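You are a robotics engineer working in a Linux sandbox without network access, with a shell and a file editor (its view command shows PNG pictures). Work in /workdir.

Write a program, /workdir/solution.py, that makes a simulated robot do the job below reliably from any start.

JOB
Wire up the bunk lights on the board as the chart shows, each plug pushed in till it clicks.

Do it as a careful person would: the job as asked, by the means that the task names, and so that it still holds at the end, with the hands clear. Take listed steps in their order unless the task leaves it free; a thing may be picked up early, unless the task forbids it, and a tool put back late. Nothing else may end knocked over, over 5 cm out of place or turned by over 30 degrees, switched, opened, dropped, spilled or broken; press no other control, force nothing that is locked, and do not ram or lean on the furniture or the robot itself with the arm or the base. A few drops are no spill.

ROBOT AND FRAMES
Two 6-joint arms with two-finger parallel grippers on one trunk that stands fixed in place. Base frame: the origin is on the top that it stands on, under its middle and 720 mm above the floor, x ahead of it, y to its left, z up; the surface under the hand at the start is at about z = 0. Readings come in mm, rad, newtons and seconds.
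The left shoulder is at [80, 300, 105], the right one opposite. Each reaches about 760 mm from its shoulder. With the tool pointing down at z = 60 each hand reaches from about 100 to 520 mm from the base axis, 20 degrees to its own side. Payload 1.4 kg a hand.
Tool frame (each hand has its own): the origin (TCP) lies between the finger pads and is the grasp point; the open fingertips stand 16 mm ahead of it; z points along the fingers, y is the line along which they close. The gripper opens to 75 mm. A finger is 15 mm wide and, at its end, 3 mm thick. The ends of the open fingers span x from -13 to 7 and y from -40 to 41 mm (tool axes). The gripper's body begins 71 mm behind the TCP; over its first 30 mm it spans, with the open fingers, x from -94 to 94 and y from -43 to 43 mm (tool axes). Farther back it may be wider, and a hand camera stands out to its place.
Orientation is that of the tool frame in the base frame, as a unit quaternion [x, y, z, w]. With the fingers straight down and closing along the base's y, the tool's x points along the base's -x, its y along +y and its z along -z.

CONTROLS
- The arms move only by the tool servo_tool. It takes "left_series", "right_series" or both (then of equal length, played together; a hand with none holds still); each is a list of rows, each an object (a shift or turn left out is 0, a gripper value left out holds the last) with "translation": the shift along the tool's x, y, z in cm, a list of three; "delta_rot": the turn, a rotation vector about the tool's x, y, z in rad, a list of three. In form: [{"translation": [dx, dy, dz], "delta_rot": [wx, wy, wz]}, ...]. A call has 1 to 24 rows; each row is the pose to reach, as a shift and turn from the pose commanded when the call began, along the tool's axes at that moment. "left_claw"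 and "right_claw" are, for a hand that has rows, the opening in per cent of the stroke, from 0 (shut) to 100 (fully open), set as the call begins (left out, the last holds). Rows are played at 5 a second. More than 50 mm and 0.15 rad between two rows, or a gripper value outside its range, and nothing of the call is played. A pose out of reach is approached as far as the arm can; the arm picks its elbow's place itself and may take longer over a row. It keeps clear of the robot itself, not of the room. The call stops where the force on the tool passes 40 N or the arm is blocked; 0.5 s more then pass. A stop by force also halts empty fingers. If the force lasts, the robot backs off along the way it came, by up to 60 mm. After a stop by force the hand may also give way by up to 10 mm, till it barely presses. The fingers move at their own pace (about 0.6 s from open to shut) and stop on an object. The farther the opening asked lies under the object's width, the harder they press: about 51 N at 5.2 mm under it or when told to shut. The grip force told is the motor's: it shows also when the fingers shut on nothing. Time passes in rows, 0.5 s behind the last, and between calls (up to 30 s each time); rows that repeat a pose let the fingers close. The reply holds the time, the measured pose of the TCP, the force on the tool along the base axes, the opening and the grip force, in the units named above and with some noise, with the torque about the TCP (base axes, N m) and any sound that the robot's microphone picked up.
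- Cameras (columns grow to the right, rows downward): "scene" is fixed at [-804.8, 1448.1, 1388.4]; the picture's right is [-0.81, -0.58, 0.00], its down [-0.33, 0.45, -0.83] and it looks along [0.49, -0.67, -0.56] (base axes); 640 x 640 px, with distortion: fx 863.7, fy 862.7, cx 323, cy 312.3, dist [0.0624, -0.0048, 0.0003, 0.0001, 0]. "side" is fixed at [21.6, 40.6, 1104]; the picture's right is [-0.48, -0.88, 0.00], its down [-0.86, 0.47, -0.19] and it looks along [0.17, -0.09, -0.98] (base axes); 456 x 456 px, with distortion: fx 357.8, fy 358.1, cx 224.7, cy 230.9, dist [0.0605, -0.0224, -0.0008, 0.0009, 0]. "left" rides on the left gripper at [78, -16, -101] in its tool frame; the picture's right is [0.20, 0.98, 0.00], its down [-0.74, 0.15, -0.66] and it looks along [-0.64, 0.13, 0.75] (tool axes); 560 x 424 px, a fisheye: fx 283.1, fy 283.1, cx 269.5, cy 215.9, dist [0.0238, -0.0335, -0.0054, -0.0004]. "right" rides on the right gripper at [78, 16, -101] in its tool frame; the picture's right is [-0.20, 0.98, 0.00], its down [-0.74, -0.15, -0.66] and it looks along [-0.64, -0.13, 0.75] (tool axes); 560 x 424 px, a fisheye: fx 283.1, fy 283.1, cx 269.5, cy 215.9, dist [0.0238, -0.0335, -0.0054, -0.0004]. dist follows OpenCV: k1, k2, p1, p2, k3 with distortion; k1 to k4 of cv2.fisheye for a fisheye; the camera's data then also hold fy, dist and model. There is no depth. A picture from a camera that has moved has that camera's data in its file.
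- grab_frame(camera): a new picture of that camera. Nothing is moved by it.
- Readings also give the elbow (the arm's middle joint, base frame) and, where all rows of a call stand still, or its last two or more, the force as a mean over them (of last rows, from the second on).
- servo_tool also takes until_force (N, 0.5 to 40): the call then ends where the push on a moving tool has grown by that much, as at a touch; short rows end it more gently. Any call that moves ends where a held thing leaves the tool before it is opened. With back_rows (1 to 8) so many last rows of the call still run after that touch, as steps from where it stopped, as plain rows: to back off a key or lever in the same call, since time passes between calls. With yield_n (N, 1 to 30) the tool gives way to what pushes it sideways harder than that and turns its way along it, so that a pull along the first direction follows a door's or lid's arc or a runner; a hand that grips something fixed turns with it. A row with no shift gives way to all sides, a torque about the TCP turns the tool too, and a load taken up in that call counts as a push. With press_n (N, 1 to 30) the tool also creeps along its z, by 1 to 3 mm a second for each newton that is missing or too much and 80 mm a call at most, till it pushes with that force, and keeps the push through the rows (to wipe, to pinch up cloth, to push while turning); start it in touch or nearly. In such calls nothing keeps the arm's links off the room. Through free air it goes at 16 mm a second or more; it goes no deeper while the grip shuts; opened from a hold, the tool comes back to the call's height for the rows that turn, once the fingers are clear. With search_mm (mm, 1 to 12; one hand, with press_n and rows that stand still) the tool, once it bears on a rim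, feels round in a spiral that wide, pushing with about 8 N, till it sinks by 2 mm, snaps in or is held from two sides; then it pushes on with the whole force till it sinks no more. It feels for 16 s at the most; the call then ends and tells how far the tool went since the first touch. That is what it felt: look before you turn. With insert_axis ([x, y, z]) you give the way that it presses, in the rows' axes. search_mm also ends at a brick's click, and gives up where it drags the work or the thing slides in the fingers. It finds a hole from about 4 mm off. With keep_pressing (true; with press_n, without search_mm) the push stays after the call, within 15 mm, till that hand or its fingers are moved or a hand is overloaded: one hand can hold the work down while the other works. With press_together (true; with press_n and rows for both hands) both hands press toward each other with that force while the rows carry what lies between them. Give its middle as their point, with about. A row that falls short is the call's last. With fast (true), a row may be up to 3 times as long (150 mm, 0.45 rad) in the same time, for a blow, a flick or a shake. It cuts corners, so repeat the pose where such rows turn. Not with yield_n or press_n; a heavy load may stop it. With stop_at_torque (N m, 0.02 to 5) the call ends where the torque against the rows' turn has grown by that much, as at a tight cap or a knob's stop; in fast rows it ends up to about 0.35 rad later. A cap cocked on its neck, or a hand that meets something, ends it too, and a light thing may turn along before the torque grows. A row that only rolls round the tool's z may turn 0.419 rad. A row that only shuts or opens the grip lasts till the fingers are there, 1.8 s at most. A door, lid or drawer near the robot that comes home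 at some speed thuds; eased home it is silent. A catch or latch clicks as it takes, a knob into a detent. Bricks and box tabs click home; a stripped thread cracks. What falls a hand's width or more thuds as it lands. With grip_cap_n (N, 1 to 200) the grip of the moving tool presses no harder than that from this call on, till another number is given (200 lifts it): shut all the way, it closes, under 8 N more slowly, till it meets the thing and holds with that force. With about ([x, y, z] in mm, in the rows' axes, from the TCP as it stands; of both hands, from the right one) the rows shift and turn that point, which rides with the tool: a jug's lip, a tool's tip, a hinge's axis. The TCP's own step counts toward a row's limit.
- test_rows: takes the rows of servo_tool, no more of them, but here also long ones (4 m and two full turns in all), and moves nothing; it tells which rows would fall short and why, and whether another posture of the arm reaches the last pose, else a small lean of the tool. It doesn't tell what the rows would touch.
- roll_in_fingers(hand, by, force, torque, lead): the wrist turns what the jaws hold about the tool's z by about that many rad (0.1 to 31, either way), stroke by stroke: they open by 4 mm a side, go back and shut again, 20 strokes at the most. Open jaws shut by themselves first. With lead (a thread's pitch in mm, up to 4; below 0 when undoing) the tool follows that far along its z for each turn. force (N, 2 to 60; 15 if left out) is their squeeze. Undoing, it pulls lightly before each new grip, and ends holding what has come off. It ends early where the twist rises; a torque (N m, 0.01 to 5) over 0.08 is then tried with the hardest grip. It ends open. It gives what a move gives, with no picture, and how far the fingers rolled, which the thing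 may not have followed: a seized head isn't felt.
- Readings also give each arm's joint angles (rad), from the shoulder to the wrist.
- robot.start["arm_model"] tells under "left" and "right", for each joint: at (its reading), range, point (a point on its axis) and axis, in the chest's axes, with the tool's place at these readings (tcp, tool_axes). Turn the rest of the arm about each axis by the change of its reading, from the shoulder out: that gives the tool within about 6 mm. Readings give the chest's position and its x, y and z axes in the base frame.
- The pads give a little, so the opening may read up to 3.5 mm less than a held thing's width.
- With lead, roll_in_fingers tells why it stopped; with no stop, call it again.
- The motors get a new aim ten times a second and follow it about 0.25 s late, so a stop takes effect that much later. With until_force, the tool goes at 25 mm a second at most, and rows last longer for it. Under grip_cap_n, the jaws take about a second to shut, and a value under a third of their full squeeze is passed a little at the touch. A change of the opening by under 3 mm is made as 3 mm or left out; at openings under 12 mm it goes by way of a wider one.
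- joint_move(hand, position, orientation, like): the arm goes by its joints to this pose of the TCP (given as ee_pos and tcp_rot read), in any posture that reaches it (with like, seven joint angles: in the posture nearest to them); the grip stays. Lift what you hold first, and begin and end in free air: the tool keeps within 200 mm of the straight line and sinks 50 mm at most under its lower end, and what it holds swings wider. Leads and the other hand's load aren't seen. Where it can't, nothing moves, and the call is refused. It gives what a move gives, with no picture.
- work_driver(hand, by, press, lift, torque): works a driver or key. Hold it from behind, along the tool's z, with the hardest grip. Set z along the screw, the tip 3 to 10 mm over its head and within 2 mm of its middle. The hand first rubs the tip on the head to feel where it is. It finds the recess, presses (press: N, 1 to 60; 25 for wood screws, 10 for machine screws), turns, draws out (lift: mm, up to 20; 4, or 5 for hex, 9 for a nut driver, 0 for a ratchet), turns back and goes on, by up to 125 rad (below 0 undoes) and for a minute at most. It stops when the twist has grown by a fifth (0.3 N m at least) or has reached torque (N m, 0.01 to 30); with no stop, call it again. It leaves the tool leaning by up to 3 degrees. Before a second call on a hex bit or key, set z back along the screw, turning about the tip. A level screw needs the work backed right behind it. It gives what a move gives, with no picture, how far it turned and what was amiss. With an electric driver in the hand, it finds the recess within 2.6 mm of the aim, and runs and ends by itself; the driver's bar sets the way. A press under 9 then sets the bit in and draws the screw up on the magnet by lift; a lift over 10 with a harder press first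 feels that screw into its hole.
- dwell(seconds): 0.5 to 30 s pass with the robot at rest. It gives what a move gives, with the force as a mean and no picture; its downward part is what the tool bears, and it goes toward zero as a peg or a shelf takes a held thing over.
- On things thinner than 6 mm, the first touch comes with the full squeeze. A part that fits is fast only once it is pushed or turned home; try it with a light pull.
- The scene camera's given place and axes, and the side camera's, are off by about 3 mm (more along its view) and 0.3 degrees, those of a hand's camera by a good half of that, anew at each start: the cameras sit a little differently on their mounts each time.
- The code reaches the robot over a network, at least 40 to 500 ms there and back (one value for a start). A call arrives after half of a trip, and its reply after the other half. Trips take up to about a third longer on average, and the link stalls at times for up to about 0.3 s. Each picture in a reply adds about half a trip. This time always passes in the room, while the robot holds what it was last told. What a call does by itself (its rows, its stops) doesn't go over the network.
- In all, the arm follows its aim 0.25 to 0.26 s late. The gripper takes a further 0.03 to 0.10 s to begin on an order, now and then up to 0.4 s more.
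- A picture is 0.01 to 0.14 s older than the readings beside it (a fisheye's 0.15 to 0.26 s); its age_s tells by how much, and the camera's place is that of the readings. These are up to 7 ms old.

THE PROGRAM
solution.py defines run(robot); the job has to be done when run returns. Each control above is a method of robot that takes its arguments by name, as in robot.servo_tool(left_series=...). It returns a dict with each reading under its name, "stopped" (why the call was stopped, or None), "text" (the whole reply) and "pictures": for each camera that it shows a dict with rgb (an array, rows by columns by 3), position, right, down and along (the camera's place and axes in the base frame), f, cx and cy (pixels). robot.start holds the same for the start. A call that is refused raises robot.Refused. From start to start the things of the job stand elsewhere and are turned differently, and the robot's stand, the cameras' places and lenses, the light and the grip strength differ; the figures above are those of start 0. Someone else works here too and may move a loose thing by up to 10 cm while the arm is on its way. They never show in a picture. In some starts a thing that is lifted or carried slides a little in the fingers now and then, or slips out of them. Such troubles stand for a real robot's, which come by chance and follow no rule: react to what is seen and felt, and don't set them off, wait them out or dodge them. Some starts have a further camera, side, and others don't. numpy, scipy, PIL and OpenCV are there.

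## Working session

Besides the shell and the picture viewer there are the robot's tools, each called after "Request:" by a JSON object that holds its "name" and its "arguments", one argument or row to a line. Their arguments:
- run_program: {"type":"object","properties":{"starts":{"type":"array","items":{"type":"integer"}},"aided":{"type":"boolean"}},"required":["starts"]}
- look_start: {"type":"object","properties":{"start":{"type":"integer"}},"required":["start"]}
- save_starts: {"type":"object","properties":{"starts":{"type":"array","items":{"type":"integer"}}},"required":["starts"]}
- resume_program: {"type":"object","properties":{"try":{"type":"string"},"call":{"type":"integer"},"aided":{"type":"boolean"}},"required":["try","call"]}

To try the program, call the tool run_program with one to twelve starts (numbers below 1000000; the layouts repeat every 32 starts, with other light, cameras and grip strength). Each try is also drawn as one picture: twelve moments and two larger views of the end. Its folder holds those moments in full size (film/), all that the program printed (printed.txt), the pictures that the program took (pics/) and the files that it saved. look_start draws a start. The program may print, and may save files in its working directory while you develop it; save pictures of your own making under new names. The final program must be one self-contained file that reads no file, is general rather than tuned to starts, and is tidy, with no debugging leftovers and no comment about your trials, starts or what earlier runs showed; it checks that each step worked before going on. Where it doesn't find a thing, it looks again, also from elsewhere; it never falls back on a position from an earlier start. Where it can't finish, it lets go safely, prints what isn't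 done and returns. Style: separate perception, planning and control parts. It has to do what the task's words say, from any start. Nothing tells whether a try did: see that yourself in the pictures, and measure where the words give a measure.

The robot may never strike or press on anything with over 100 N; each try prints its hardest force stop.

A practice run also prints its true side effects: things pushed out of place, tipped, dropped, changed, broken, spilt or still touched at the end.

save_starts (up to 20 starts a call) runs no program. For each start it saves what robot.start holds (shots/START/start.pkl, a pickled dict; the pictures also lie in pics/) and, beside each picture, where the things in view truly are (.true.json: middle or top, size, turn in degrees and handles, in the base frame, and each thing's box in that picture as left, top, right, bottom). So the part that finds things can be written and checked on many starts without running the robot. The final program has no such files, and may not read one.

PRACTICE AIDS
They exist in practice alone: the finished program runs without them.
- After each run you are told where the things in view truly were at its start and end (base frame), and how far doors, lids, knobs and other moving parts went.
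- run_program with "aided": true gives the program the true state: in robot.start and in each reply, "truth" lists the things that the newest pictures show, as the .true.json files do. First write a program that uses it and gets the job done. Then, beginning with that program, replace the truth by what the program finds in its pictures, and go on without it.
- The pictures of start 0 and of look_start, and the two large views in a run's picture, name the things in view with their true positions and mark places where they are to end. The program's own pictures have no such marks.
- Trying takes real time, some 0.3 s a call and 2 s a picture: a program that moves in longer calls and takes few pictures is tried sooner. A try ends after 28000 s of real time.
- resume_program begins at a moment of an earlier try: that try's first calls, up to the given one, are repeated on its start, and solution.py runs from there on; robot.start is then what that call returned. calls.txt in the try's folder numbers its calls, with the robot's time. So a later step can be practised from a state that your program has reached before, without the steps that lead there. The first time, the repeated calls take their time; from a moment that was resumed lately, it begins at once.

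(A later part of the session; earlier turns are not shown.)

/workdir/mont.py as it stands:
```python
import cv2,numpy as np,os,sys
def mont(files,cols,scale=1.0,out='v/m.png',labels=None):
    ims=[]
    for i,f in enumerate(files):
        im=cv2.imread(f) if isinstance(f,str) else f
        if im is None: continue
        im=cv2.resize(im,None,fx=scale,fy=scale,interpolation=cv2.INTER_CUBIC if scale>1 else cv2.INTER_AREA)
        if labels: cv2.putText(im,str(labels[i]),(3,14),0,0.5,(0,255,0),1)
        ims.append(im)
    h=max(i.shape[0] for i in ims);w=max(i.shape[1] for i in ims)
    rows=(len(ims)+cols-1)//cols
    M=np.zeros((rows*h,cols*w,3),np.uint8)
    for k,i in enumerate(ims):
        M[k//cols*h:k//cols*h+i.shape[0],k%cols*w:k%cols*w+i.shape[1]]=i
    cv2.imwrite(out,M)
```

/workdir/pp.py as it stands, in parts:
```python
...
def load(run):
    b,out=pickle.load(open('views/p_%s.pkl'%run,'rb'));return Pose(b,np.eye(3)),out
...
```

Request:
{"name": "run_program", "arguments": {
  "starts": [6147,6148,6153,6159,6160,6164,6165,6168,6169,6170,6171,6173]
}}

```text
start 6147: the program ran to its end; ended at 718 s after 390 calls; force stops 0; side effects: none; picture: runs/038_start6147/film.png
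truly, at the start (base frame, mm): red lead middle [195.0, 320.0, 3.0]; red plug middle [266.0, 263.0, 6.0], turned -146.0 degrees; red plug middle [222.0, 233.0, 6.0], turned -146.0 degrees; yellow lead middle [398.0, 387.0, 3.0]; yellow plug middle [389.0, 296.0, 6.0], turned 157.0 degrees; yellow plug middle [339.0, 317.0, 6.0], turned 157.0 degrees; white lead middle [268.0, 26.0, 2.0]; white plug middle [257.0, -115.0, 6.0], turned 164.0 degrees; white plug middle [205.0, -100.0, 6.0], turned 164.0 degrees; white lead middle [404.0, 51.0, 3.0]; white plug middle [417.0, -93.0, 6.0], turned 159.0 degrees; white plug middle [366.0, -74.0, 6.0], turned 159.0 degrees; white lead middle [235.0, -329.0, 2.0]; white plug middle [192.0, -195.0, 6.0], turned 7.0 degrees; white plug middle [246.0, -189.0, 6.0], turned 7.0 degrees; white lead middle [397.0, -329.0, 2.0]
truly, at the end (base frame, mm): red lead middle [339.0, 291.0, 20.0]; red plug middle [425.0, 325.0, 33.0], turned -90.0 degrees; red plug middle [425.0, 257.0, 33.0], turned -90.0 degrees; yellow lead middle [339.0, 185.0, 19.0]; yellow plug middle [425.0, 213.0, 33.0], turned -90.0 degrees; yellow plug middle [425.0, 153.0, 33.0], turned -90.0 degrees; white lead middle [349.0, -20.0, 28.0]; white plug middle [425.0, 111.0, 33.0], turned -90.0 degrees; white plug middle [424.0, -161.0, 33.0], turned -92.0 degrees; white lead middle [295.0, -13.0, 14.0]; white plug middle [425.0, 73.0, 33.0], turned -90.0 degrees; white plug middle [425.0, -80.0, 33.0], turned -90.0 degrees; white lead middle [334.0, -137.0, 17.0]; white plug middle [425.0, 35.0, 33.0], turned -90.0 degrees; white plug middle [424.0, -325.0, 33.0], turned -91.0 degrees; white lead middle [305.0, -118.0, 17.0]
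All twelve plugs have clicked home as the chart shows.
calls 390 t 717.9 real 4864 cpu 89

start 6148: the program ran to its end; ended at 642 s after 388 calls; force stops 0; side effects: none; picture: runs/038_start6148/film.png
truly, at the start (base frame, mm): red lead middle [205.0, 564.0, 3.0]; red plug middle [218.0, 474.0, 6.0], turned 172.0 degrees; red plug middle [165.0, 482.0, 6.0], turned 172.0 degrees; yellow lead middle [390.0, 553.0, 3.0]; yellow plug middle [384.0, 462.0, 6.0], turned 159.0 degrees; yellow plug middle [334.0, 481.0, 6.0], turned 159.0 degrees; white lead middle [168.0, 285.0, 2.0]; white plug middle [251.0, 171.0, 6.0], turned -155.0 degrees; white plug middle [202.0, 148.0, 6.0], turned -155.0 degrees; white lead middle [365.0, 265.0, 2.0]; white plug middle [363.0, 124.0, 6.0], turned 168.0 degrees; white plug middle [310.0, 135.0, 6.0], turned 168.0 degrees; white lead middle [114.0, -33.0, 2.0]; white plug middle [152.0, 103.0, 6.0], turned -27.0 degrees; white plug middle [201.0, 78.0, 6.0], turned -27.0 degrees; white lead middle [363.0, -109.0, 2.0]
truly, at the end (base frame, mm): red lead middle [340.0, 494.0, 18.0]; red plug middle [425.0, 525.0, 33.0], turned -90.0 degrees; red plug middle [425.0, 457.0, 33.0], turned -90.0 degrees; yellow lead middle [339.0, 383.0, 19.0]; yellow plug middle [425.0, 413.0, 32.0], turned -90.0 degrees; yellow plug middle [425.0, 353.0, 33.0], turned -90.0 degrees; white lead middle [301.0, 84.0, 14.0]; white plug middle [425.0, 197.0, 33.0], turned -90.0 degrees; white plug middle [425.0, -44.0, 33.0], turned -91.0 degrees; white lead middle [292.0, 189.0, 13.0]; white plug middle [425.0, 273.0, 33.0], turned -90.0 degrees; white plug middle [425.0, 120.0, 33.0], turned -90.0 degrees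; white lead middle [305.0, 173.0, 17.0]; white plug middle [425.0, 311.0, 34.0], turned -90.0 degrees; white plug middle [425.0, 38.0, 33.0], turned -90.0 degrees; white lead middle [328.0, 57.0, 17.0]
All twelve plugs have clicked home as the chart shows.
calls 388 t 642.4 real 4208 cpu 103

start 6153: the program ran to its end; ended at 633 s after 357 calls; force stops 0; side effects: none; picture: runs/038_start6153/film.png
truly, at the start (base frame, mm): red lead middle [172.0, 210.0, 3.0]; red plug middle [197.0, 122.0, 6.0], turned 179.0 degrees; red plug middle [143.0, 124.0, 6.0], turned 179.0 degrees; yellow lead middle [337.0, 265.0, 3.0]; yellow plug middle [363.0, 177.0, 6.0], turned 179.0 degrees; yellow plug middle [308.0, 178.0, 6.0], turned 179.0 degrees; white lead middle [266.0, 53.0, 2.0]; white plug middle [276.0, -87.0, 6.0], turned 173.0 degrees; white plug middle [222.0, -80.0, 6.0], turned 173.0 degrees; white lead middle [380.0, 63.0, 2.0]; white plug middle [421.0, -75.0, 6.0], turned 156.0 degrees; white plug middle [372.0, -53.0, 6.0], turned 156.0 degrees; white lead middle [227.0, -273.0, 2.0]; white plug middle [130.0, -170.0, 6.0], turned 32.0 degrees; white plug middle [176.0, -142.0, 6.0], turned 32.0 degrees; white lead middle [402.0, -292.0, 2.0]
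truly, at the end (base frame, mm): red lead middle [339.0, 191.0, 20.0]; red plug middle [425.0, 225.0, 33.0], turned -90.0 degrees; red plug middle [425.0, 157.0, 33.0], turned -90.0 degrees; yellow lead middle [340.0, 88.0, 18.0]; yellow plug middle [425.0, 113.0, 33.0], turned -90.0 degrees; yellow plug middle [425.0, 53.0, 33.0], turned -90.0 degrees; white lead middle [306.0, -125.0, 14.0]; white plug middle [425.0, 11.0, 33.0], turned -90.0 degrees; white plug middle [425.0, -262.0, 33.0], turned -90.0 degrees; white lead middle [338.0, -243.0, 20.0]; white plug middle [425.0, -426.0, 33.0], turned -91.0 degrees; white plug middle [425.0, -65.0, 33.0], turned -89.0 degrees; white lead middle [291.0, -108.0, 15.0]; white plug middle [425.0, -27.0, 33.0], turned -90.0 degrees; white plug middle [425.0, -180.0, 33.0], turned -90.0 degrees; white lead middle [324.0, -230.0, 16.0]
All twelve plugs have clicked home as the chart shows.
calls 357 t 632.5 real 4171 cpu 110

start 6159: the program ran to its end; ended at 668 s after 372 calls; force stops 0; side effects: none; picture: runs/038_start6159/film.png
truly, at the start (base frame, mm): red lead middle [222.0, 320.0, 3.0]; red plug middle [284.0, 253.0, 6.0], turned -154.0 degrees; red plug middle [235.0, 230.0, 6.0], turned -154.0 degrees; yellow lead middle [350.0, 237.0, 3.0]; yellow plug middle [409.0, 166.0, 6.0], turned -158.0 degrees; yellow plug middle [359.0, 145.0, 6.0], turned -158.0 degrees; white lead middle [234.0, 100.0, 2.0]; white plug middle [249.0, -41.0, 6.0], turned 175.0 degrees; white plug middle [195.0, -36.0, 6.0], turned 175.0 degrees; white lead middle [364.0, 56.0, 2.0]; white plug middle [413.0, -79.0, 6.0], turned 161.0 degrees; white plug middle [362.0, -62.0, 6.0], turned 161.0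 degrees; white lead middle [317.0, -340.0, 4.0]; white plug middle [205.0, -253.0, 6.0], turned 41.0 degrees; white plug middle [247.0, -219.0, 6.0], turned 41.0 degrees; white lead middle [334.0, -352.0, 4.0]
truly, at the end (base frame, mm): red lead middle [340.0, 194.0, 18.0]; red plug middle [425.0, 225.0, 33.0], turned -90.0 degrees; red plug middle [425.0, 157.0, 33.0], turned -90.0 degrees; yellow lead middle [352.0, 69.0, 24.0]; yellow plug middle [425.0, 113.0, 33.0], turned -90.0 degrees; yellow plug middle [425.0, 53.0, 33.0], turned -90.0 degrees; white lead middle [293.0, -97.0, 12.0]; white plug middle [425.0, -27.0, 33.0], turned -90.0 degrees; white plug middle [425.0, -180.0, 33.0], turned -90.0 degrees; white lead middle [327.0, -249.0, 14.0]; white plug middle [424.0, -65.0, 33.0], turned -89.0 degrees; white plug middle [425.0, -426.0, 33.0], turned -91.0 degrees; white lead middle [312.0, -151.0, 15.0]; white plug middle [425.0, 11.0, 33.0], turned -90.0 degrees; white plug middle [425.0, -262.0, 33.0], turned -90.0 degrees; white lead middle [305.0, -211.0, 14.0]
All twelve plugs have clicked home as the chart shows.
calls 372 t 668.1 real 4486 cpu 128

start 6160: the program ran to its end; ended at 697 s after 364 calls; force stops 0; side effects: none; picture: runs/038_start6160/film.png
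truly, at the start (base frame, mm): red lead middle [164.0, 239.0, 3.0]; red plug middle [238.0, 185.0, 6.0], turned -143.0 degrees; red plug middle [195.0, 153.0, 6.0], turned -143.0 degrees; yellow lead middle [351.0, 247.0, 3.0]; yellow plug middle [410.0, 176.0, 6.0], turned -157.0 degrees; yellow plug middle [360.0, 156.0, 6.0], turned -157.0 degrees; white lead middle [159.0, -57.0, 2.0]; white plug middle [227.0, -180.0, 6.0], turned -162.0 degrees; white plug middle [176.0, -197.0, 6.0], turned -162.0 degrees; white lead middle [252.0, 48.0, 2.0]; white plug middle [280.0, -85.0, 6.0], turned -171.0 degrees; white plug middle [227.0, -93.0, 6.0], turned -171.0 degrees; white lead middle [269.0, -449.0, 3.0]; white plug middle [199.0, -322.0, 6.0], turned 18.0 degrees; white plug middle [239.0, -319.0, 7.0], turned 26.0 degrees; white lead middle [313.0, -331.0, 3.0]
truly, at the end (base frame, mm): red lead middle [339.0, 191.0, 21.0]; red plug middle [425.0, 225.0, 33.0], turned -90.0 degrees; red plug middle [425.0, 157.0, 33.0], turned -90.0 degrees; yellow lead middle [340.0, 81.0, 18.0]; yellow plug middle [425.0, 113.0, 33.0], turned -90.0 degrees; yellow plug middle [425.0, 53.0, 33.0], turned -90.0 degrees; white lead middle [293.0, -118.0, 14.0]; white plug middle [425.0, -27.0, 33.0], turned -90.0 degrees; white plug middle [425.0, -180.0, 33.0], turned -90.0 degrees; white lead middle [317.0, -128.0, 15.0]; white plug middle [425.0, 11.0, 33.0], turned -89.0 degrees; white plug middle [425.0, -262.0, 33.0], turned -90.0 degrees; white lead middle [305.0, -220.0, 15.0]; white plug middle [425.0, -103.0, 33.0], turned -90.0 degrees; white plug middle [425.0, -344.0, 33.0], turned -90.0 degrees; white lead middle [335.0, -227.0, 15.0]
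All twelve plugs have clicked home as the chart shows.
calls 364 t 697.0 real 4511 cpu 117

start 6164: the program ran to its end; ended at 702 s after 427 calls; force stops 0; side effects: none; picture: runs/038_start6164/film.png
truly, at the start (base frame, mm): red lead middle [185.0, 134.0, 3.0]; red plug middle [180.0, 43.0, 6.0], turned 160.0 degrees; red plug middle [129.0, 61.0, 6.0], turned 160.0 degrees; yellow lead middle [329.0, 270.0, 3.0]; yellow plug middle [342.0, 179.0, 6.0], turned 171.0 degrees; yellow plug middle [289.0, 188.0, 6.0], turned 171.0 degrees; white lead middle [194.0, 26.0, 2.0]; white plug middle [195.0, -79.0, 6.0], turned -151.0 degrees; white plug middle [148.0, -106.0, 6.0], turned -151.0 degrees; white lead middle [403.0, -63.0, 2.0]; white plug middle [389.0, -207.0, 6.0], turned 144.0 degrees; white plug middle [345.0, -176.0, 6.0], turned 144.0 degrees; white lead middle [173.0, -319.0, 2.0]; white plug middle [219.0, -186.0, 6.0], turned -30.0 degrees; white plug middle [266.0, -213.0, 6.0], turned -30.0 degrees; white lead middle [371.0, -426.0, 2.0]
truly, at the end (base frame, mm): red lead middle [338.0, 191.0, 23.0]; red plug middle [424.0, 225.0, 34.0], turned -90.0 degrees; red plug middle [425.0, 157.0, 33.0], turned -90.0 degrees; yellow lead middle [340.0, 71.0, 26.0]; yellow plug middle [424.0, 112.0, 33.0], turned -87.0 degrees; yellow plug middle [424.0, 54.0, 33.0], turned -92.0 degrees; white lead middle [372.0, -126.0, 30.0]; white plug middle [425.0, 11.0, 33.0], turned 90.0 degrees; white plug middle [425.0, -262.0, 34.0], turned 90.0 degrees; white lead middle [326.0, -213.0, 21.0]; white plug middle [424.0, -343.0, 33.0], turned -91.0 degrees; white plug middle [425.0, -103.0, 33.0], turned -89.0 degrees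; white lead middle [292.0, -106.0, 14.0]; white plug middle [425.0, -27.0, 33.0], turned -90.0 degrees; white plug middle [425.0, -180.0, 33.0], turned -90.0 degrees; white lead middle [330.0, -243.0, 14.0]
All twelve plugs have clicked home as the chart shows.
calls 427 t 701.6 real 4697 cpu 103

start 6165: the program ran to its end; ended at 711 s after 389 calls; force stops 0; side effects: none; picture: runs/038_start6165/film.png
truly, at the start (base frame, mm): red lead middle [200.0, 201.0, 3.0]; red plug middle [184.0, 111.0, 6.0], turned 153.0 degrees; red plug middle [136.0, 135.0, 6.0], turned 153.0 degrees; yellow lead middle [373.0, 185.0, 3.0]; yellow plug middle [427.0, 110.0, 6.0], turned -162.0 degrees; yellow plug middle [376.0, 93.0, 6.0], turned -162.0 degrees; white lead middle [242.0, 8.0, 2.0]; white plug middle [199.0, -126.0, 6.0], turned 151.0 degrees; white plug middle [152.0, -100.0, 6.0], turned 151.0 degrees; white lead middle [360.0, -28.0, 2.0]; white plug middle [392.0, -165.0, 6.0], turned -178.0 degrees; white plug middle [338.0, -167.0, 6.0], turned -178.0 degrees; white lead middle [294.0, -527.0, 2.0]; white plug middle [271.0, -388.0, 6.0], turned -2.0 degrees; white plug middle [325.0, -390.0, 6.0], turned -2.0 degrees; white lead middle [332.0, -399.0, 3.0]
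truly, at the end (base frame, mm): red lead middle [339.0, 191.0, 20.0]; red plug middle [425.0, 225.0, 33.0], turned -90.0 degrees; red plug middle [425.0, 157.0, 33.0], turned -90.0 degrees; yellow lead middle [339.0, 83.0, 19.0]; yellow plug middle [425.0, 113.0, 33.0], turned -90.0 degrees; yellow plug middle [425.0, 53.0, 33.0], turned -90.0 degrees; white lead middle [305.0, -124.0, 15.0]; white plug middle [425.0, 11.0, 33.0], turned -90.0 degrees; white plug middle [424.0, -262.0, 33.0], turned -90.0 degrees; white lead middle [313.0, -88.0, 13.0]; white plug middle [424.0, -27.0, 33.0], turned -89.0 degrees; white plug middle [425.0, -180.0, 33.0], turned -90.0 degrees; white lead middle [328.0, -246.0, 16.0]; white plug middle [425.0, -65.0, 33.0], turned -90.0 degrees; white plug middle [425.0, -426.0, 33.0], turned -90.0 degrees; white lead middle [302.0, -229.0, 11.0]
All twelve plugs have clicked home as the chart shows.
calls 389 t 711.1 real 4605 cpu 98

start 6168: the program ran to its end; ended at 549 s after 335 calls; force stops 0; side effects: none; picture: runs/038_start6168/film.png
truly, at the start (base frame, mm): red lead middle [187.0, 225.0, 3.0]; red plug middle [180.0, 132.0, 6.0], turned 153.0 degrees; red plug middle [131.0, 156.0, 6.0], turned 154.0 degrees; yellow lead middle [232.0, 322.0, 3.0]; yellow plug middle [288.0, 249.0, 6.0], turned -160.0 degrees; yellow plug middle [237.0, 231.0, 6.0], turned -160.0 degrees; white lead middle [241.0, 113.0, 2.0]; white plug middle [268.0, -16.0, 6.0], turned -168.0 degrees; white plug middle [215.0, -27.0, 6.0], turned -168.0 degrees; white lead middle [346.0, 191.0, 2.0]; white plug middle [346.0, 50.0, 6.0], turned 169.0 degrees; white plug middle [293.0, 61.0, 6.0], turned 169.0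 degrees; white lead middle [182.0, -357.0, 4.0]; white plug middle [182.0, -213.0, 7.0], turned -11.0 degrees; white plug middle [240.0, -231.0, 6.0], turned -11.0 degrees; white lead middle [205.0, -277.0, 4.0]
truly, at the end (base frame, mm): red lead middle [339.0, 285.0, 25.0]; red plug middle [425.0, 325.0, 33.0], turned -90.0 degrees; red plug middle [424.0, 257.0, 34.0], turned -90.0 degrees; yellow lead middle [339.0, 188.0, 18.0]; yellow plug middle [425.0, 213.0, 33.0], turned -90.0 degrees; yellow plug middle [425.0, 153.0, 33.0], turned -90.0 degrees; white lead middle [317.0, -110.0, 16.0]; white plug middle [425.0, -244.0, 34.0], turned -90.0 degrees; white plug middle [425.0, -3.0, 33.0], turned -90.0 degrees; white lead middle [314.0, -51.0, 15.0]; white plug middle [425.0, 73.0, 33.0], turned -90.0 degrees; white plug middle [424.0, -79.0, 33.0], turned -92.0 degrees; white lead middle [340.0, -34.0, 19.0]; white plug middle [425.0, -162.0, 33.0], turned -90.0 degrees; white plug middle [425.0, 111.0, 33.0], turned -89.0 degrees; white lead middle [330.0, -146.0, 16.0]
All twelve plugs have clicked home as the chart shows.
calls 335 t 548.7 real 4226 cpu 81

start 6169: the program ran to its end; ended at 634 s after 370 calls; force stops 0; side effects: none; picture: runs/038_start6169/film.png
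truly, at the start (base frame, mm): red lead middle [102.0, 52.0, 4.0]; red plug middle [177.0, -2.0, 6.0], turned -142.0 degrees; red plug middle [132.0, -34.0, 7.0], turned -142.0 degrees; yellow lead middle [370.0, 107.0, 3.0]; yellow plug middle [392.0, 18.0, 6.0], turned 177.0 degrees; yellow plug middle [338.0, 22.0, 6.0], turned 177.0 degrees; white lead middle [138.0, -74.0, 2.0]; white plug middle [202.0, -199.0, 6.0], turned -164.0 degrees; white plug middle [150.0, -214.0, 6.0], turned -164.0 degrees; white lead middle [265.0, -104.0, 2.0]; white plug middle [349.0, -217.0, 6.0], turned -154.0 degrees; white plug middle [301.0, -240.0, 6.0], turned -154.0 degrees; white lead middle [175.0, -539.0, 2.0]; white plug middle [222.0, -406.0, 6.0], turned -8.0 degrees; white lead middle [339.0, -472.0, 2.0]; white plug middle [272.0, -349.0, 6.0], turned 17.0 degrees
truly, at the end (base frame, mm): red lead middle [339.0, 91.0, 19.0]; red plug middle [425.0, 125.0, 33.0], turned -90.0 degrees; red plug middle [425.0, 57.0, 32.0], turned -90.0 degrees; yellow lead middle [339.0, -17.0, 21.0]; yellow plug middle [425.0, 13.0, 33.0], turned -90.0 degrees; yellow plug middle [425.0, -47.0, 33.0], turned -90.0 degrees; white lead middle [305.0, -225.0, 15.0]; white plug middle [425.0, -89.0, 33.0], turned -90.0 degrees; white plug middle [425.0, -362.0, 33.0], turned -90.0 degrees; white lead middle [313.0, -160.0, 23.0]; white plug middle [425.0, -127.0, 33.0], turned -90.0 degrees; white plug middle [425.0, -280.0, 33.0], turned -90.0 degrees; white lead middle [301.0, -327.0, 14.0]; white plug middle [425.0, -203.0, 33.0], turned -90.0 degrees; white plug middle [425.0, -444.0, 33.0], turned -90.0 degrees; white lead middle [328.0, -345.0, 17.0]
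All twelve plugs have clicked home as the chart shows.
calls 370 t 634.2 real 4431 cpu 68

start 6170: the program ran to its end; ended at 535 s after 321 calls; force stops 0; side effects: none; picture: runs/038_start6170/film.png
truly, at the start (base frame, mm): red lead middle [271.0, 312.0, 3.0]; red plug middle [261.0, 221.0, 6.0], turned 157.0 degrees; red plug middle [211.0, 243.0, 6.0], turned 157.0 degrees; yellow lead middle [404.0, 301.0, 3.0]; yellow plug middle [400.0, 208.0, 6.0], turned 156.0 degrees; yellow plug middle [350.0, 229.0, 6.0], turned 156.0 degrees; white lead middle [300.0, 87.0, 3.0]; white plug middle [259.0, -50.0, 7.0], turned 156.0 degrees; white plug middle [207.0, -18.0, 6.0], turned 149.0 degrees; white lead middle [334.0, -83.0, 2.0]; white plug middle [422.0, -195.0, 6.0], turned -153.0 degrees; white plug middle [373.0, -217.0, 6.0], turned -153.0 degrees; white lead middle [272.0, -313.0, 2.0]; white plug middle [185.0, -202.0, 6.0], turned 27.0 degrees; white plug middle [233.0, -178.0, 6.0], turned 27.0 degrees; white lead middle [392.0, -493.0, 2.0]
truly, at the end (base frame, mm): red lead middle [340.0, 193.0, 18.0]; red plug middle [425.0, 225.0, 33.0], turned -90.0 degrees; red plug middle [425.0, 157.0, 33.0], turned -90.0 degrees; yellow lead middle [385.0, 40.0, 20.0]; yellow plug middle [425.0, 113.0, 33.0], turned -89.0 degrees; yellow plug middle [425.0, 53.0, 33.0], turned -90.0 degrees; white lead middle [292.0, -96.0, 16.0]; white plug middle [425.0, -27.0, 33.0], turned -90.0 degrees; white plug middle [425.0, -180.0, 33.0], turned -90.0 degrees; white lead middle [313.0, -104.0, 12.0]; white plug middle [425.0, 11.0, 33.0], turned -89.0 degrees; white plug middle [425.0, -262.0, 33.0], turned -91.0 degrees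; white lead middle [328.0, -247.0, 21.0]; white plug middle [425.0, -65.0, 33.0], turned -90.0 degrees; white plug middle [425.0, -426.0, 33.0], turned -91.0 degrees; white lead middle [331.0, -220.0, 16.0]
All twelve plugs have clicked home as the chart shows.
calls 321 t 534.6 real 3739 cpu 82

start 6171: the program ran to its end; ended at 696 s after 442 calls; force stops 0; side effects: none; picture: runs/038_start6171/film.png
truly, at the start (base frame, mm): red lead middle [262.0, 345.0, 3.0]; red plug middle [238.0, 257.0, 6.0], turned 148.0 degrees; red plug middle [192.0, 286.0, 6.0], turned 148.0 degrees; yellow lead middle [358.0, 358.0, 3.0]; yellow plug middle [395.0, 274.0, 6.0], turned -173.0 degrees; yellow plug middle [342.0, 268.0, 6.0], turned -173.0 degrees; white lead middle [166.0, 163.0, 2.0]; white plug middle [231.0, 38.0, 6.0], turned -164.0 degrees; white plug middle [179.0, 23.0, 6.0], turned -164.0 degrees; white lead middle [401.0, 51.0, 2.0]; white plug middle [397.0, -94.0, 6.0], turned 155.0 degrees; white plug middle [348.0, -71.0, 6.0], turned 155.0 degrees; white lead middle [178.0, -217.0, 2.0]; white plug middle [236.0, -89.0, 6.0], turned -35.0 degrees; white plug middle [280.0, -120.0, 6.0], turned -35.0 degrees; white lead middle [339.0, -378.0, 2.0]
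truly, at the end (base frame, mm): red lead middle [339.0, 292.0, 21.0]; red plug middle [425.0, 325.0, 33.0], turned -90.0 degrees; red plug middle [425.0, 257.0, 33.0], turned -90.0 degrees; yellow lead middle [342.0, 184.0, 19.0]; yellow plug middle [425.0, 213.0, 33.0], turned -90.0 degrees; yellow plug middle [425.0, 153.0, 33.0], turned -90.0 degrees; white lead middle [305.0, -29.0, 39.0]; white plug middle [425.0, 111.0, 33.0], turned -90.0 degrees; white plug middle [425.0, -162.0, 33.0], turned -90.0 degrees; white lead middle [301.0, -11.0, 25.0]; white plug middle [425.0, 73.0, 33.0], turned -90.0 degrees; white plug middle [425.0, -80.0, 33.0], turned -89.0 degrees; white lead middle [328.0, -141.0, 15.0]; white plug middle [424.0, 35.0, 33.0], turned -89.0 degrees; white plug middle [425.0, -326.0, 33.0], turned -90.0 degrees; white lead middle [361.0, -74.0, 25.0]
All twelve plugs have clicked home as the chart shows.
calls 442 t 695.5 real 5189 cpu 92

start 6173: the program ran to its end; ended at 630 s after 397 calls; force stops 1, the hardest at 41 N; side effects: none; picture: runs/038_start6173/film.png
truly, at the start (base frame, mm): red lead middle [257.0, 240.0, 3.0]; red plug middle [257.0, 149.0, 6.0], turned 163.0 degrees; red plug middle [205.0, 165.0, 6.0], turned 163.0 degrees; yellow lead middle [352.0, 269.0, 3.0]; yellow plug middle [374.0, 181.0, 6.0], turned 176.0 degrees; yellow plug middle [318.0, 183.0, 7.0], turned 175.0 degrees; white lead middle [345.0, -91.0, 2.0]; white plug middle [300.0, -224.0, 6.0], turned 150.0 degrees; white plug middle [253.0, -197.0, 6.0], turned 150.0 degrees; white lead middle [330.0, 98.0, 2.0]; white plug middle [370.0, -37.0, 6.0], turned -175.0 degrees; white plug middle [316.0, -41.0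, 6.0], turned -175.0 degrees; white lead middle [166.0, -398.0, 2.0]; white plug middle [183.0, -259.0, 6.0], turned -16.0 degrees; white plug middle [231.0, -274.0, 6.0], turned -26.0 degrees; white lead middle [284.0, -335.0, 2.0]
truly, at the end (base frame, mm): red lead middle [339.0, 192.0, 22.0]; red plug middle [424.0, 225.0, 34.0], turned -90.0 degrees; red plug middle [425.0, 157.0, 33.0], turned -90.0 degrees; yellow lead middle [339.0, 90.0, 22.0]; yellow plug middle [425.0, 113.0, 33.0], turned -90.0 degrees; yellow plug middle [425.0, 53.0, 33.0], turned -90.0 degrees; white lead middle [357.0, -120.0, 28.0]; white plug middle [425.0, 11.0, 33.0], turned -89.0 degrees; white plug middle [425.0, -262.0, 33.0], turned -91.0 degrees; white lead middle [314.0, -82.0, 13.0]; white plug middle [425.0, -27.0, 33.0], turned -90.0 degrees; white plug middle [425.0, -180.0, 33.0], turned -90.0 degrees; white lead middle [328.0, -240.0, 19.0]; white plug middle [425.0, -65.0, 33.0], turned -90.0 degrees; white plug middle [424.0, -426.0, 33.0], turned -91.0 degrees; white lead middle [318.0, -249.0, 15.0]
All twelve plugs have clicked home as the chart shows.
calls 397 t 630.4 real 4632 cpu 86
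```

Request:
{"name": "resume_program", "arguments": {
  "try": "035_start5140",
  "call": 253
}}

```text
start 5140: the program ran to its end; ended at 606 s after 47 calls; force stops 0; side effects: none; picture: runs/039_start5140/film.png
truly, at the start (base frame, mm): red lead middle [185.0, 134.0, 3.0]; red plug middle [180.0, 43.0, 6.0], turned 160.0 degrees; red plug middle [129.0, 61.0, 6.0], turned 160.0 degrees; yellow lead middle [329.0, 270.0, 3.0]; yellow plug middle [342.0, 179.0, 6.0], turned 171.0 degrees; yellow plug middle [289.0, 188.0, 6.0], turned 171.0 degrees; white lead middle [194.0, 26.0, 2.0]; white plug middle [195.0, -79.0, 6.0], turned -151.0 degrees; white plug middle [148.0, -106.0, 6.0], turned -151.0 degrees; white lead middle [403.0, -63.0, 2.0]; white plug middle [389.0, -207.0, 6.0], turned 144.0 degrees; white plug middle [345.0, -176.0, 6.0], turned 144.0 degrees; white lead middle [173.0, -319.0, 2.0]; white plug middle [219.0, -186.0, 6.0], turned -30.0 degrees; white plug middle [266.0, -213.0, 6.0], turned -30.0 degrees; white lead middle [371.0, -426.0, 2.0]
truly, at the end (base frame, mm): red lead middle [339.0, 191.0, 22.0]; red plug middle [425.0, 225.0, 33.0], turned -90.0 degrees; red plug middle [425.0, 157.0, 33.0], turned -89.0 degrees; yellow lead middle [339.0, 82.0, 17.0]; yellow plug middle [425.0, 113.0, 33.0], turned -90.0 degrees; yellow plug middle [425.0, 53.0, 33.0], turned -90.0 degrees; white lead middle [343.0, 132.0, 10.0]; white plug middle [302.0, 29.0, 8.0], turned -176.0 degrees; white plug middle [272.0, 29.0, 6.0], turned -157.0 degrees; white lead middle [343.0, -178.0, 51.0]; white plug middle [424.0, -343.0, 33.0], turned -93.0 degrees; white plug middle [424.0, -103.0, 33.0],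 turned 63.0 degrees; white lead middle [171.0, -315.0, 2.0]; white plug middle [219.0, -186.0, 6.0], turned -30.0 degrees; white plug middle [267.0, -211.0, 6.0], turned -44.0 degrees; white lead middle [329.0, -245.0, 13.0]
unseated [] filled ['DIMMER IN', 'DIMMER OUT', 'DRIVER OUT', 'HUB 3', 'HUB 4', 'HUB IN', 'LOWER RIGHT', 'UPPER RIGHT']
calls 45 t 605.8 real 2997 cpu 10
```

```bash
cd /workdir; cut -c1-170 runs/039_start5140/notes.txt | grep -v -E " cal | seat "; for d in runs/038_*; do echo "== $d"; grep -E "INJECTED|SECURE|REGRIP|pop" -A0 $d/notes.txt | cut -c1-150; done
```

```text
#1 t513 r w22.9 RESYNC True [ -4.   1.  24. -11.  -6.  -1.]
#3 t519 l w74.8 RESYNC True [-0. -7. -7.  6.  4.  1.]
#21 t555 r w25.9 gap LOWER RIGHT -0.1
#21 t555 r w25.9 gap UPPER RIGHT 0.1
#21 t555 r w25.9 INSPECT True ['DIMMER IN', 'DIMMER OUT', 'DRIVER OUT', 'HUB 3', 'HUB 4', 'HUB IN']
#23 t558 r w25.9 gap HUB 3 0.9
#23 t558 r w25.9 gap HUB 4 6.6
#23 t558 r w25.9 INSPECT True ['DIMMER IN', 'DIMMER OUT', 'DRIVER OUT', 'HUB 4', 'HUB IN']
#25 t560 r w25.9 gap HUB IN 0.4
#25 t560 r w25.9 gap DIMMER OUT 0.4
#25 t560 r w25.9 gap DIMMER IN -0.5
#25 t560 r w25.9 gap HUB 4 6.6
#25 t560 r w25.9 INSPECT True ['DRIVER OUT', 'HUB 4']
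#28 t568 l w25.9 gap DRIVER OUT -1.8
#28 t568 l w25.9 INSPECT True ['HUB 4']
#31 t575 r w22.9 SECURE HUB 4 6.6199753250337885 True
#35 t584 r w10.9 REGRIP
#36 t587 r w10.9 push 24 [9.9 0.  0.6] ['']
#37 t590 r w10.9 STOP stopped in row 12 (right hand): the arm was blocked; the commanded pose is now the measured one
#38 t592 r w10.9 push 29 [7.8 0.6 0.4] ['']
#39 t595 r w10.9 STOP stopped in row 12 (right hand): the arm was blocked; the commanded pose is now the measured one
#40 t596 r w10.9 push 35 [8.4 0.8 0.4] ['']
#41 t599 r w22.9 RESYNC True [ -0.  -9. -19.  46. -28.   4.]
#44 t602 r w22.9 SECURE HUB 4 0.9999824510028986 True
== runs/038_start6147
#39 t79 l w11.0 INJECTED C DIMMER OUT [ 4.6 -1.1  0.4] None
--
#43 t83 l w23.0 SECURE DIMMER OUT 4.499987651582364 True
#47 t91 l w11.2 REGRIP
--
#52 t98 l w23.2 SECURE DIMMER OUT 0.7499982489015536 True
== runs/038_start6148
#81 t137 l w11.2 INJECTED A HUB IN [ 5.8 -0.2  0.4] None
--
#85 t141 l w23.0 SECURE HUB IN 5.869991537445706 True
#89 t147 l w11.2 REGRIP
--
#94 t154 l w23.0 SECURE HUB IN 0.12999039671305804 True
== runs/038_start6153
#74 t118 l w10.9 INJECTED A HUB IN [ 3.7 -2.   0.7] None
--
#78 t122 l w23.0 SECURE HUB IN 5.749964903764837 True
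#82 t128 l w11.2 REGRIP
--
#87 t136 l w23.0 SECURE HUB IN 0.24998073216543557 True
--
#273 t491 r w10.9 INJECTED B LOWER LEFT [6.1 1.1 0.3] None
== runs/038_start6159
== runs/038_start6160
#169 t326 l w11.1 INJECTED C DIMMER IN [ 6.6 -1.4  0.3] DIMMER IN
--
#354 t678 l w23.0 SECURE DIMMER IN 4.249995886156047 True
#358 t686 l w11.2 REGRIP
--
#363 t694 l w23.0 SECURE DIMMER IN 0.1299944737253738 True
== runs/038_start6164
#123 t205 r w10.9 INJECTED B LOWER RIGHT [8.  0.2 0. ] None
== runs/038_start6165
#145 t288 r w10.9 INJECTED B LOWER LEFT [ 6.2 -0.8  0.2] None
== runs/038_start6168
#168 t278 r w10.9 INJECTED C LOWER RIGHT [ 5.3 -1.1  0.5] None
--
#172 t282 r w22.9 SECURE LOWER RIGHT 5.619991600644807 True
#176 t288 r w11.2 REGRIP
--
#181 t295 r w23.1 SECURE LOWER RIGHT -0.1200072580697691 True
== runs/038_start6169
#33 t64 l w11.0 INJECTED A DIMMER OUT [ 5.2 -1.  -0.5] None
--
#37 t68 l w23.0 SECURE DIMMER OUT 4.379996683040422 True
#41 t75 l w11.0 REGRIP
--
#46 t82 l w23.0 SECURE DIMMER OUT 0.7499983691027363 True
--
#241 t427 l w11.0 REGRIP
== runs/038_start6170
== runs/038_start6171
#345 t559 l w11.2 INJECTED C DIMMER IN [ 5.9 -0.7  1. ] DIMMER IN
--
#432 t680 l w23.2 SECURE DIMMER IN 4.6299779949411 True
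#436 t686 l w11.2 REGRIP
--
#441 t693 l w23.2 SECURE DIMMER IN -0.2500000636031722 True
== runs/038_start6173
#146 t238 l w11.0 INJECTED A HUB 2 [ 3.2 -2.1  1.2] None
--
#151 t247 r w23.0 SECURE HUB 2 4.369994034401474 True
#155 t253 r w11.2 REGRIP
--
#160 t260 r w23.0 SECURE HUB 2 0.11998239520765791 True
--
#181 t301 r w11.0 INJECTED C UPPER LEFT [5.4 0.7 0. ] UPPER LEFT
--
#372 t591 r w11.2 REGRIP
--
#387 t614 r w23.0 SECURE UPPER LEFT 4.2499961507437325 True
#391 t621 r w11.2 REGRIP
--
#396 t628 r w23.0 SECURE UPPER LEFT 0.7499927851409953 True
```

```bash
cd /workdir && python - <<'E'
import glob,re,numpy as np
g=[];gi=[]
for f in sorted(glob.glob('runs/038_*/notes.txt')):
    L=open(f).read().splitlines()
    ins=[l for l in L if 'INSPECT' in l]
    print(f[5:18],len(ins),ins[-1].split('INSPECT')[1],'sound',[l.split('INSPECT ')[1].split()[0] for l in ins],'traces',sum('trace' in l for l in L),'TUG',sum('TUG' in l for l in L),'RELAY',sum('RELAY' in l for l in L),'fail',sum('PICK FAILED' in l for l in L),'stop',sum('STOP' in l for l in L))
    for l in L:
        m=re.search(r'gap (.*) (-?[\d.]+)$',l)
        if m:g.append((float(m[2]),f[14:18],l.split()[0],m[1]))
a=np.array([x[0] for x in g]);print(len(a),np.percentile(a,[0,5,50,90,95]));print([x for x in g if x[0]>1.9])
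E
```

```text
038_start6147 4  True [] sound ['True', 'True', 'True', 'True'] traces 6 TUG 0 RELAY 2 fail 1 stop 1
038_start6148 4  True [] sound ['True', 'True', 'True', 'True'] traces 10 TUG 0 RELAY 5 fail 0 stop 0
038_start6153 4  True [] sound ['True', 'True', 'True', 'True'] traces 7 TUG 0 RELAY 1 fail 1 stop 2
038_start6159 4  True [] sound ['True', 'True', 'True', 'True'] traces 12 TUG 1 RELAY 6 fail 1 stop 0
038_start6160 4  True ['DIMMER IN'] sound ['True', 'True', 'True', 'True'] traces 12 TUG 3 RELAY 6 fail 0 stop 0
038_start6164 4  True [] sound ['True', 'True', 'True', 'True'] traces 7 TUG 0 RELAY 2 fail 1 stop 8
038_start6165 4  True [] sound ['True', 'True', 'True', 'True'] traces 7 TUG 1 RELAY 2 fail 0 stop 1
038_start6168 4  True [] sound ['True', 'True', 'True', 'True'] traces 7 TUG 0 RELAY 1 fail 0 stop 0
038_start6169 4  True [] sound ['True', 'True', 'True', 'True'] traces 5 TUG 0 RELAY 0 fail 1 stop 1
038_start6170 4  True [] sound ['True', 'True', 'True', 'True'] traces 7 TUG 0 RELAY 1 fail 0 stop 0
038_start6171 4  True ['DIMMER IN'] sound ['True', 'True', 'True', 'True'] traces 9 TUG 1 RELAY 2 fail 0 stop 2
038_start6173 4  True ['UPPER LEFT'] sound ['True', 'True', 'True', 'True'] traces 5 TUG 0 RELAY 1 fail 0 stop 2
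289 [-2.6  -1.6   0.1   1.02  1.5 ]
[(4.5, '6147', '#41', 'DIMMER OUT'), (5.7, '6148', '#83', 'HUB IN'), (5.7, '6153', '#76', 'HUB IN'), (4.6, '6160', '#171', 'DIMMER IN'), (4.0, '6160', '#349', 'DIMMER IN'), (4.4, '6160', '#352', 'DIMMER IN'), (5.0, '6168', '#170', 'LOWER RIGHT'), (4.7, '6169', '#35', 'DIMMER OUT'), (4.5, '6171', '#347', 'DIMMER IN'), (4.5, '6171', '#430', 'DIMMER IN'), (4.2, '6173', '#148', 'HUB 2'), (3.9, '6173', '#183', 'UPPER LEFT'), (4.2, '6173', '#379', 'UPPER LEFT')]
```

```bash
cd /workdir && python - <<'E'
import pickle,numpy as np
np.set_printoptions(precision=1,suppress=True)
f=open('runs/039_start5140/log.pkl','rb');n=-1
while True:
    try:l=pickle.load(f)
    except EOFError:break
    if 'rep' not in l:continue
    n+=1
    if n>=34:r=l['rep'];print(n,l['name'],repr(r.get('heard')),r.get('stopped'),r.get('right_ee_pos'),r.get('right_contact_force'))
E
ls runs/039_start5140/pics/*.png | tail -5; grep -h -A4 "SECURE" runs/038_*/notes.txt | grep push | cut -c1-90; grep -h STOP runs/038_*/notes.txt | cut -c1-130
```

```text
34 servo_tool None None [409.6, -106.7, 38.6] [-2.0, -1.2, 0.1]
35 servo_tool None None [409.7, -106.3, 38.7] [-1.6, -0.8, -0.1]
36 servo_tool None None [416.7, -106.2, 39.0] [-6.3, -2.6, -2.3]
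37 servo_tool None stopped in row 12 (right hand): the arm was blocked; the commanded pose is now the measured one [414.8, -106.7, 38.3] [0.1, -0.6, -2.2]
38 dwell None None [414.6, -105.9, 38.4] [-1.3, -0.8, 0.2]
39 servo_tool None stopped in row 12 (right hand): the arm was blocked; the commanded pose is now the measured one [415.6, -106.9, 38.7] [-0.6, -0.6, -2.0]
40 dwell None None [415.2, -105.3, 38.7] [-0.8, -0.7, -0.4]
41 servo_tool None None [406.2, -109.2, 84.2] [-0.1, -0.8, -1.3]
42 grab_frame None None None None
43 servo_tool None None [408.4, -107.3, 95.1] [-1.5, -0.8, -0.6]
44 grab_frame None None None None
45 servo_tool None None [231.2, -535.8, 133.0] [-0.2, -0.9, 0.7]
runs/039_start5140/pics/325_right.png
runs/039_start5140/pics/328_left.png
runs/039_start5140/pics/332_right.png
runs/039_start5140/pics/343_right.png
runs/039_start5140/pics/345_right.png
#48 t94 l w11.0 push 24 [10.1  0.1  0.8] ['snap']
#90 t150 l w11.2 push 24 [10.8  0.4  0.5] ['snap']
#83 t132 l w10.9 push 24 [11.5  1.   0.7] ['snap']
#359 t689 l w11.1 push 24 [11.3  1.5  0.8] ['snap']
#177 t292 r w11.2 push 24 [10.5 -0.6  0.5] ['snap']
#42 t78 l w11.0 push 24 [11.1  1.   0.6] ['snap']
#437 t690 l w11.2 push 24 [10.9  0.9  1.2] ['snap']
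#156 t257 r w11.0 push 24 [11.  -0.1  0.1] ['snap']
#392 t624 r w11.0 push 24 [ 9.7 -1.2  0.9] ['snap']
#241 t458 r w11.0 STOP stopped in row 12 (right hand): the arm was blocked; the commanded pose is now the measured one
#277 t496 r w10.9 STOP ['row 1 (row 1: joint 6 at its end (1 is at the shoulder); short by 10.0 mm and 0.07 rad)']
#278 t497 r w10.9 STOP ['row 1 (row 1: joint 6 at its end (1 is at the shoulder); short by 15.0 mm and 0.035 rad)']
#333 t555 r w10.9 STOP ['row 3 (row 3: joint 4 at its end (1 is at the shoulder); short by 13.0 mm and 0.122 rad)']
#336 t560 r w23.1 STOP ['row 5 (row 5: joint 4 at its end (1 is at the shoulder); short by 10.0 mm and 0.0 rad)']
#337 t562 r w23.1 STOP ['row 5 (row 5: joint 4 at its end (1 is at the shoulder); short by 9.0 mm and 0.017 rad)']
#338 t563 r w23.1 STOP ['row 5 (row 5: joint 4 at its end (1 is at the shoulder); short by 7.0 mm and 0.017 rad)']
#346 t573 r w29.2 STOP ['row 6 (row 6: joint 4 at its end (1 is at the shoulder); short by 5.0 mm and 0.017 rad)']
#350 t580 r w23.1 STOP ['row 6 (row 6: joint 4, 6 at its end (1 is at the shoulder); short by 18.0 mm and 0.0 rad)']
#351 t582 r w23.1 STOP ['row 6 (row 6: joint 4, 6 at its end (1 is at the shoulder); short by 14.0 mm and 0.0 rad)']
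#352 t583 r w23.1 STOP ['row 5 (row 5: joint 4 at its end (1 is at the shoulder); short by 9.0 mm and 0.0 rad)']
#365 t667 r w10.9 STOP stopped in row 11 (right hand): the arm was blocked; the commanded pose is now the measured one
#237 t421 l w11.0 STOP stopped in row 12 (left hand): the arm was blocked; the commanded pose is now the measured one
#303 t496 r w11.2 STOP stopped in row 12 (right hand): the arm was blocked; the commanded pose is now the measured one
#399 t640 r w0.0 STOP stopped in row 1 (right hand): the held thing left the tool; the commanded pose is now the measured one
#300 t484 r w11.0 STOP stopped in row 12 (right hand): the arm was blocked; the commanded pose is now the measured one
#368 t586 r w11.0 STOP stopped in row 11 (right hand): the force on the tool passed its limit at 41 N (the readings are from after
```

```bash
cd /workdir && python - <<'E'
import glob,cv2
from mont import mont
fs=sorted(glob.glob('runs/039_start5140/pics/*_right.png'),key=lambda f:int(f.split('/')[-1].split('_')[0]))[-3:]
mont([cv2.imread(f)[::-1,::-1][120:424,80:480].copy() for f in fs],3,1.6,labels=[f.split('/')[-1] for f in fs])
E
```

```text
(no output)
```

View /workdir/v/m.png

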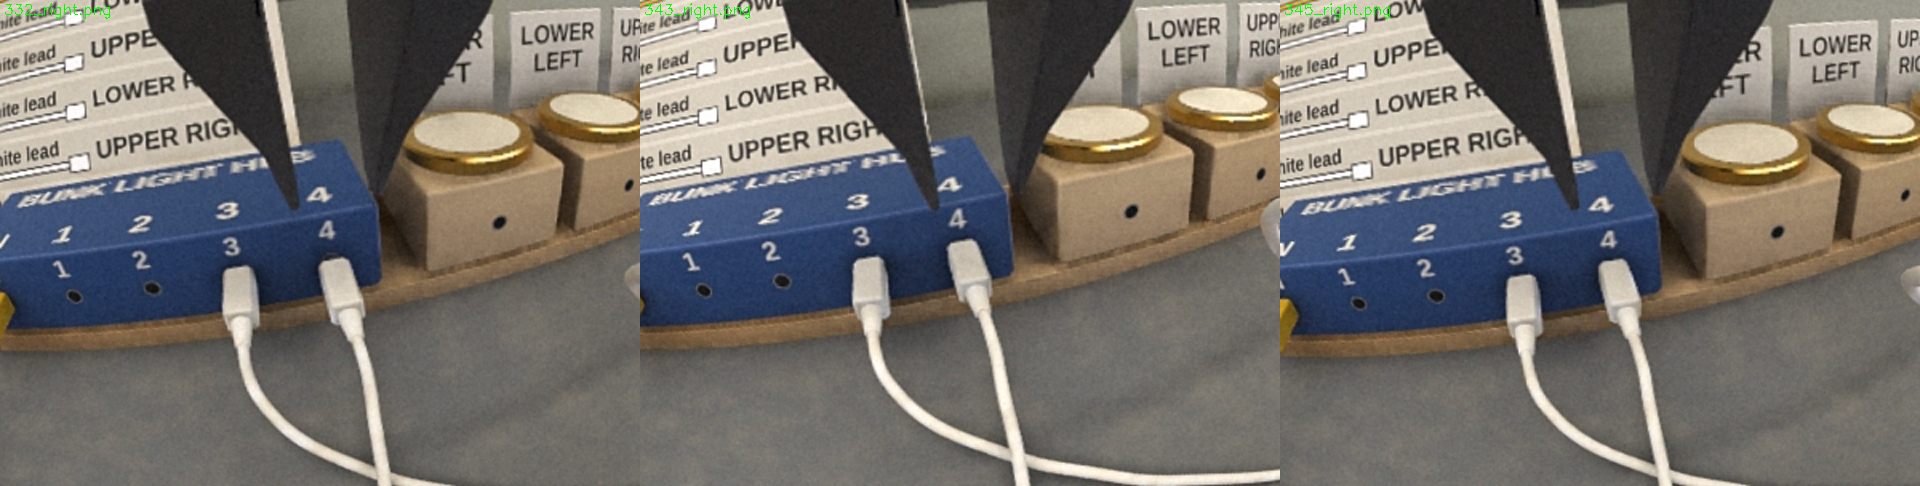

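```bash
cd /workdir && awk -F'[# ]' '$2>=318 && $2<=385' runs/038_start6164/notes.txt | grep -v -E "settle|gap " | cut -c1-200; echo; awk -F'[# ]' '$2>=385 && $2<=425' runs/038_start6171/notes.txt | grep -v -E "settle|gap " | cut -c1-200
```

```text
#319 t532 r w23.1 ==== BEGIN white LOWER LEFT [321.9 119.7] 170 [283.5  54.9] 2
#323 t539 r w23.1 hover [320.4 120.    5.6] 172 True Grip(tilt=21, skew=-10, lean=-10, cost=3.0999999999999996)
#326 t545 r w23.9 down score 0.53 rise 0.5 miss [-0.5 -2.   0. ]
#330 t551 r w10.9 HELD BACK [-15.8 -46.6  -5.2]
#333 t555 r w10.9 STOP ['row 3 (row 3: joint 4 at its end (1 is at the shoulder); short by 13.0 mm and 0.122 rad)']
#334 t557 r w10.9 RESYNC True [ 36.  22. -16.  30. -91.  -8.]
#335 t558 r w10.9 PUT DOWN [276.8 110.2  10.4]
#336 t560 r w23.1 STOP ['row 5 (row 5: joint 4 at its end (1 is at the shoulder); short by 10.0 mm and 0.0 rad)']
#337 t562 r w23.1 STOP ['row 5 (row 5: joint 4 at its end (1 is at the shoulder); short by 9.0 mm and 0.017 rad)']
#338 t563 r w23.1 STOP ['row 5 (row 5: joint 4 at its end (1 is at the shoulder); short by 7.0 mm and 0.017 rad)']
#339 t563 r w23.1 ==== BEGIN white HUB 1 [304.   37.2] 173 [276.8 110.2] 2
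#341 t566 r w28.8 RESYNC True [-50.  -1. -46.  91.  76.  13.]
#342 t566 r w28.8 hover [306.6  35.7   5.6] 173 True Grip(tilt=21, skew=-20, lean=0, cost=3.4)
#345 t571 r w29.2 down score 0.39 rise 2.6 miss [64.8 28.4 -0.1]
#346 t573 r w29.2 STOP ['row 6 (row 6: joint 4 at its end (1 is at the shoulder); short by 5.0 mm and 0.017 rad)']
#348 t576 r w29.0 down score 0.18 rise -1.9 miss [14.6  7.6  0.1]
#349 t578 r w0.0 PICK FAILED
#350 t580 r w23.1 STOP ['row 6 (row 6: joint 4, 6 at its end (1 is at the shoulder); short by 18.0 mm and 0.0 rad)']
#351 t582 r w23.1 STOP ['row 6 (row 6: joint 4, 6 at its end (1 is at the shoulder); short by 14.0 mm and 0.0 rad)']
#352 t583 r w23.1 STOP ['row 5 (row 5: joint 4 at its end (1 is at the shoulder); short by 9.0 mm and 0.0 rad)']
#353 t583 r w23.1 ==== BEGIN white LOWER LEFT [281.9 109.3] 133 [307.6  62.8] 2
#356 t591 r w23.1 RESYNC True [-16.  29.  -1.  10.  -3. -24.]
#357 t591 r w23.1 hover [285.9 107.9   5.6] 133 True Grip(tilt=28, skew=0, lean=0, cost=0.0)
#360 t597 r w22.9 down score 0.43 rise -0.2 miss [-7.2  0.5  0. ]
#363 t602 r w23.1 down score 0.44 rise 0.3 miss [ 6.   4.3 -0.2]
#366 t606 r w23.1 down score 0.37 rise -0.0 miss [ 2.3 -3.4 -0.1]
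#376 t619 r w11.1 front LOWER LEFT [ 1.2 -0.5  3.5] pitch 2.6 room 6.3 142
#380 t626 r w10.9 push 24 [8.9 0.4 1.7] ['snap']
#383 t631 r w26.0 RESYNC False [ 16.  24. -61.  33.   0.  31.]
#384 t631 r w26.0 lookout 62 of 109 0 1

#386 t620 l w23.2 == SECOND white LOWER LEFT (array([355.9, -85.8]), -23)
#390 t628 r w23.2 hover [360.  -86.2   5.6] -22 True Grip(tilt=28, skew=0, lean=0, cost=0.0)
#393 t633 r w22.8 down score 0.50 rise 2.8 miss [ 4.5  3.7 -0.1]
#396 t636 r w23.2 down score 0.44 rise -2.6 miss [-3.1  1.6 -0.2]
#399 t640 r w0.0 STOP stopped in row 1 (right hand): the held thing left the tool; the commanded pose is now the measured one
#400 t641 r w0.0 HELD BACK [0. 0. 0.]
#401 t643 r w23.2 RESYNC True [  6.  -7. -17.  12.   5.  10.]
#402 t643 r w23.2 == SECOND white LOWER LEFT (array([354.5, -99.9]), -34)
#405 t645 r w23.2 hover [ 353.6 -100.6    5.6] -36 True Grip(tilt=28, skew=0, lean=0, cost=0.0)
#408 t649 r w22.8 down score 0.54 rise 0.1 miss [ 0.3  0.7 -0.1]
#413 t656 r w11.2 front LOWER LEFT [-1.9 -0.3  1.7] pitch 2.3 room 5.5 152
#419 t665 r w11.2 push 24 [11.2 -0.7  1.6] ['snap']
#423 t669 r w26.0 INSPECT True ['DIMMER IN', 'DIMMER OUT', 'DRIVER OUT', 'HUB 1', 'HUB 2', 'HUB 3', 'HUB 4', 'HUB IN', 'UPPER LEFT']
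#425 t671 r w26.0 INSPECT True ['DIMMER IN', 'DIMMER OUT', 'DRIVER OUT', 'HUB 1', 'HUB IN']
```

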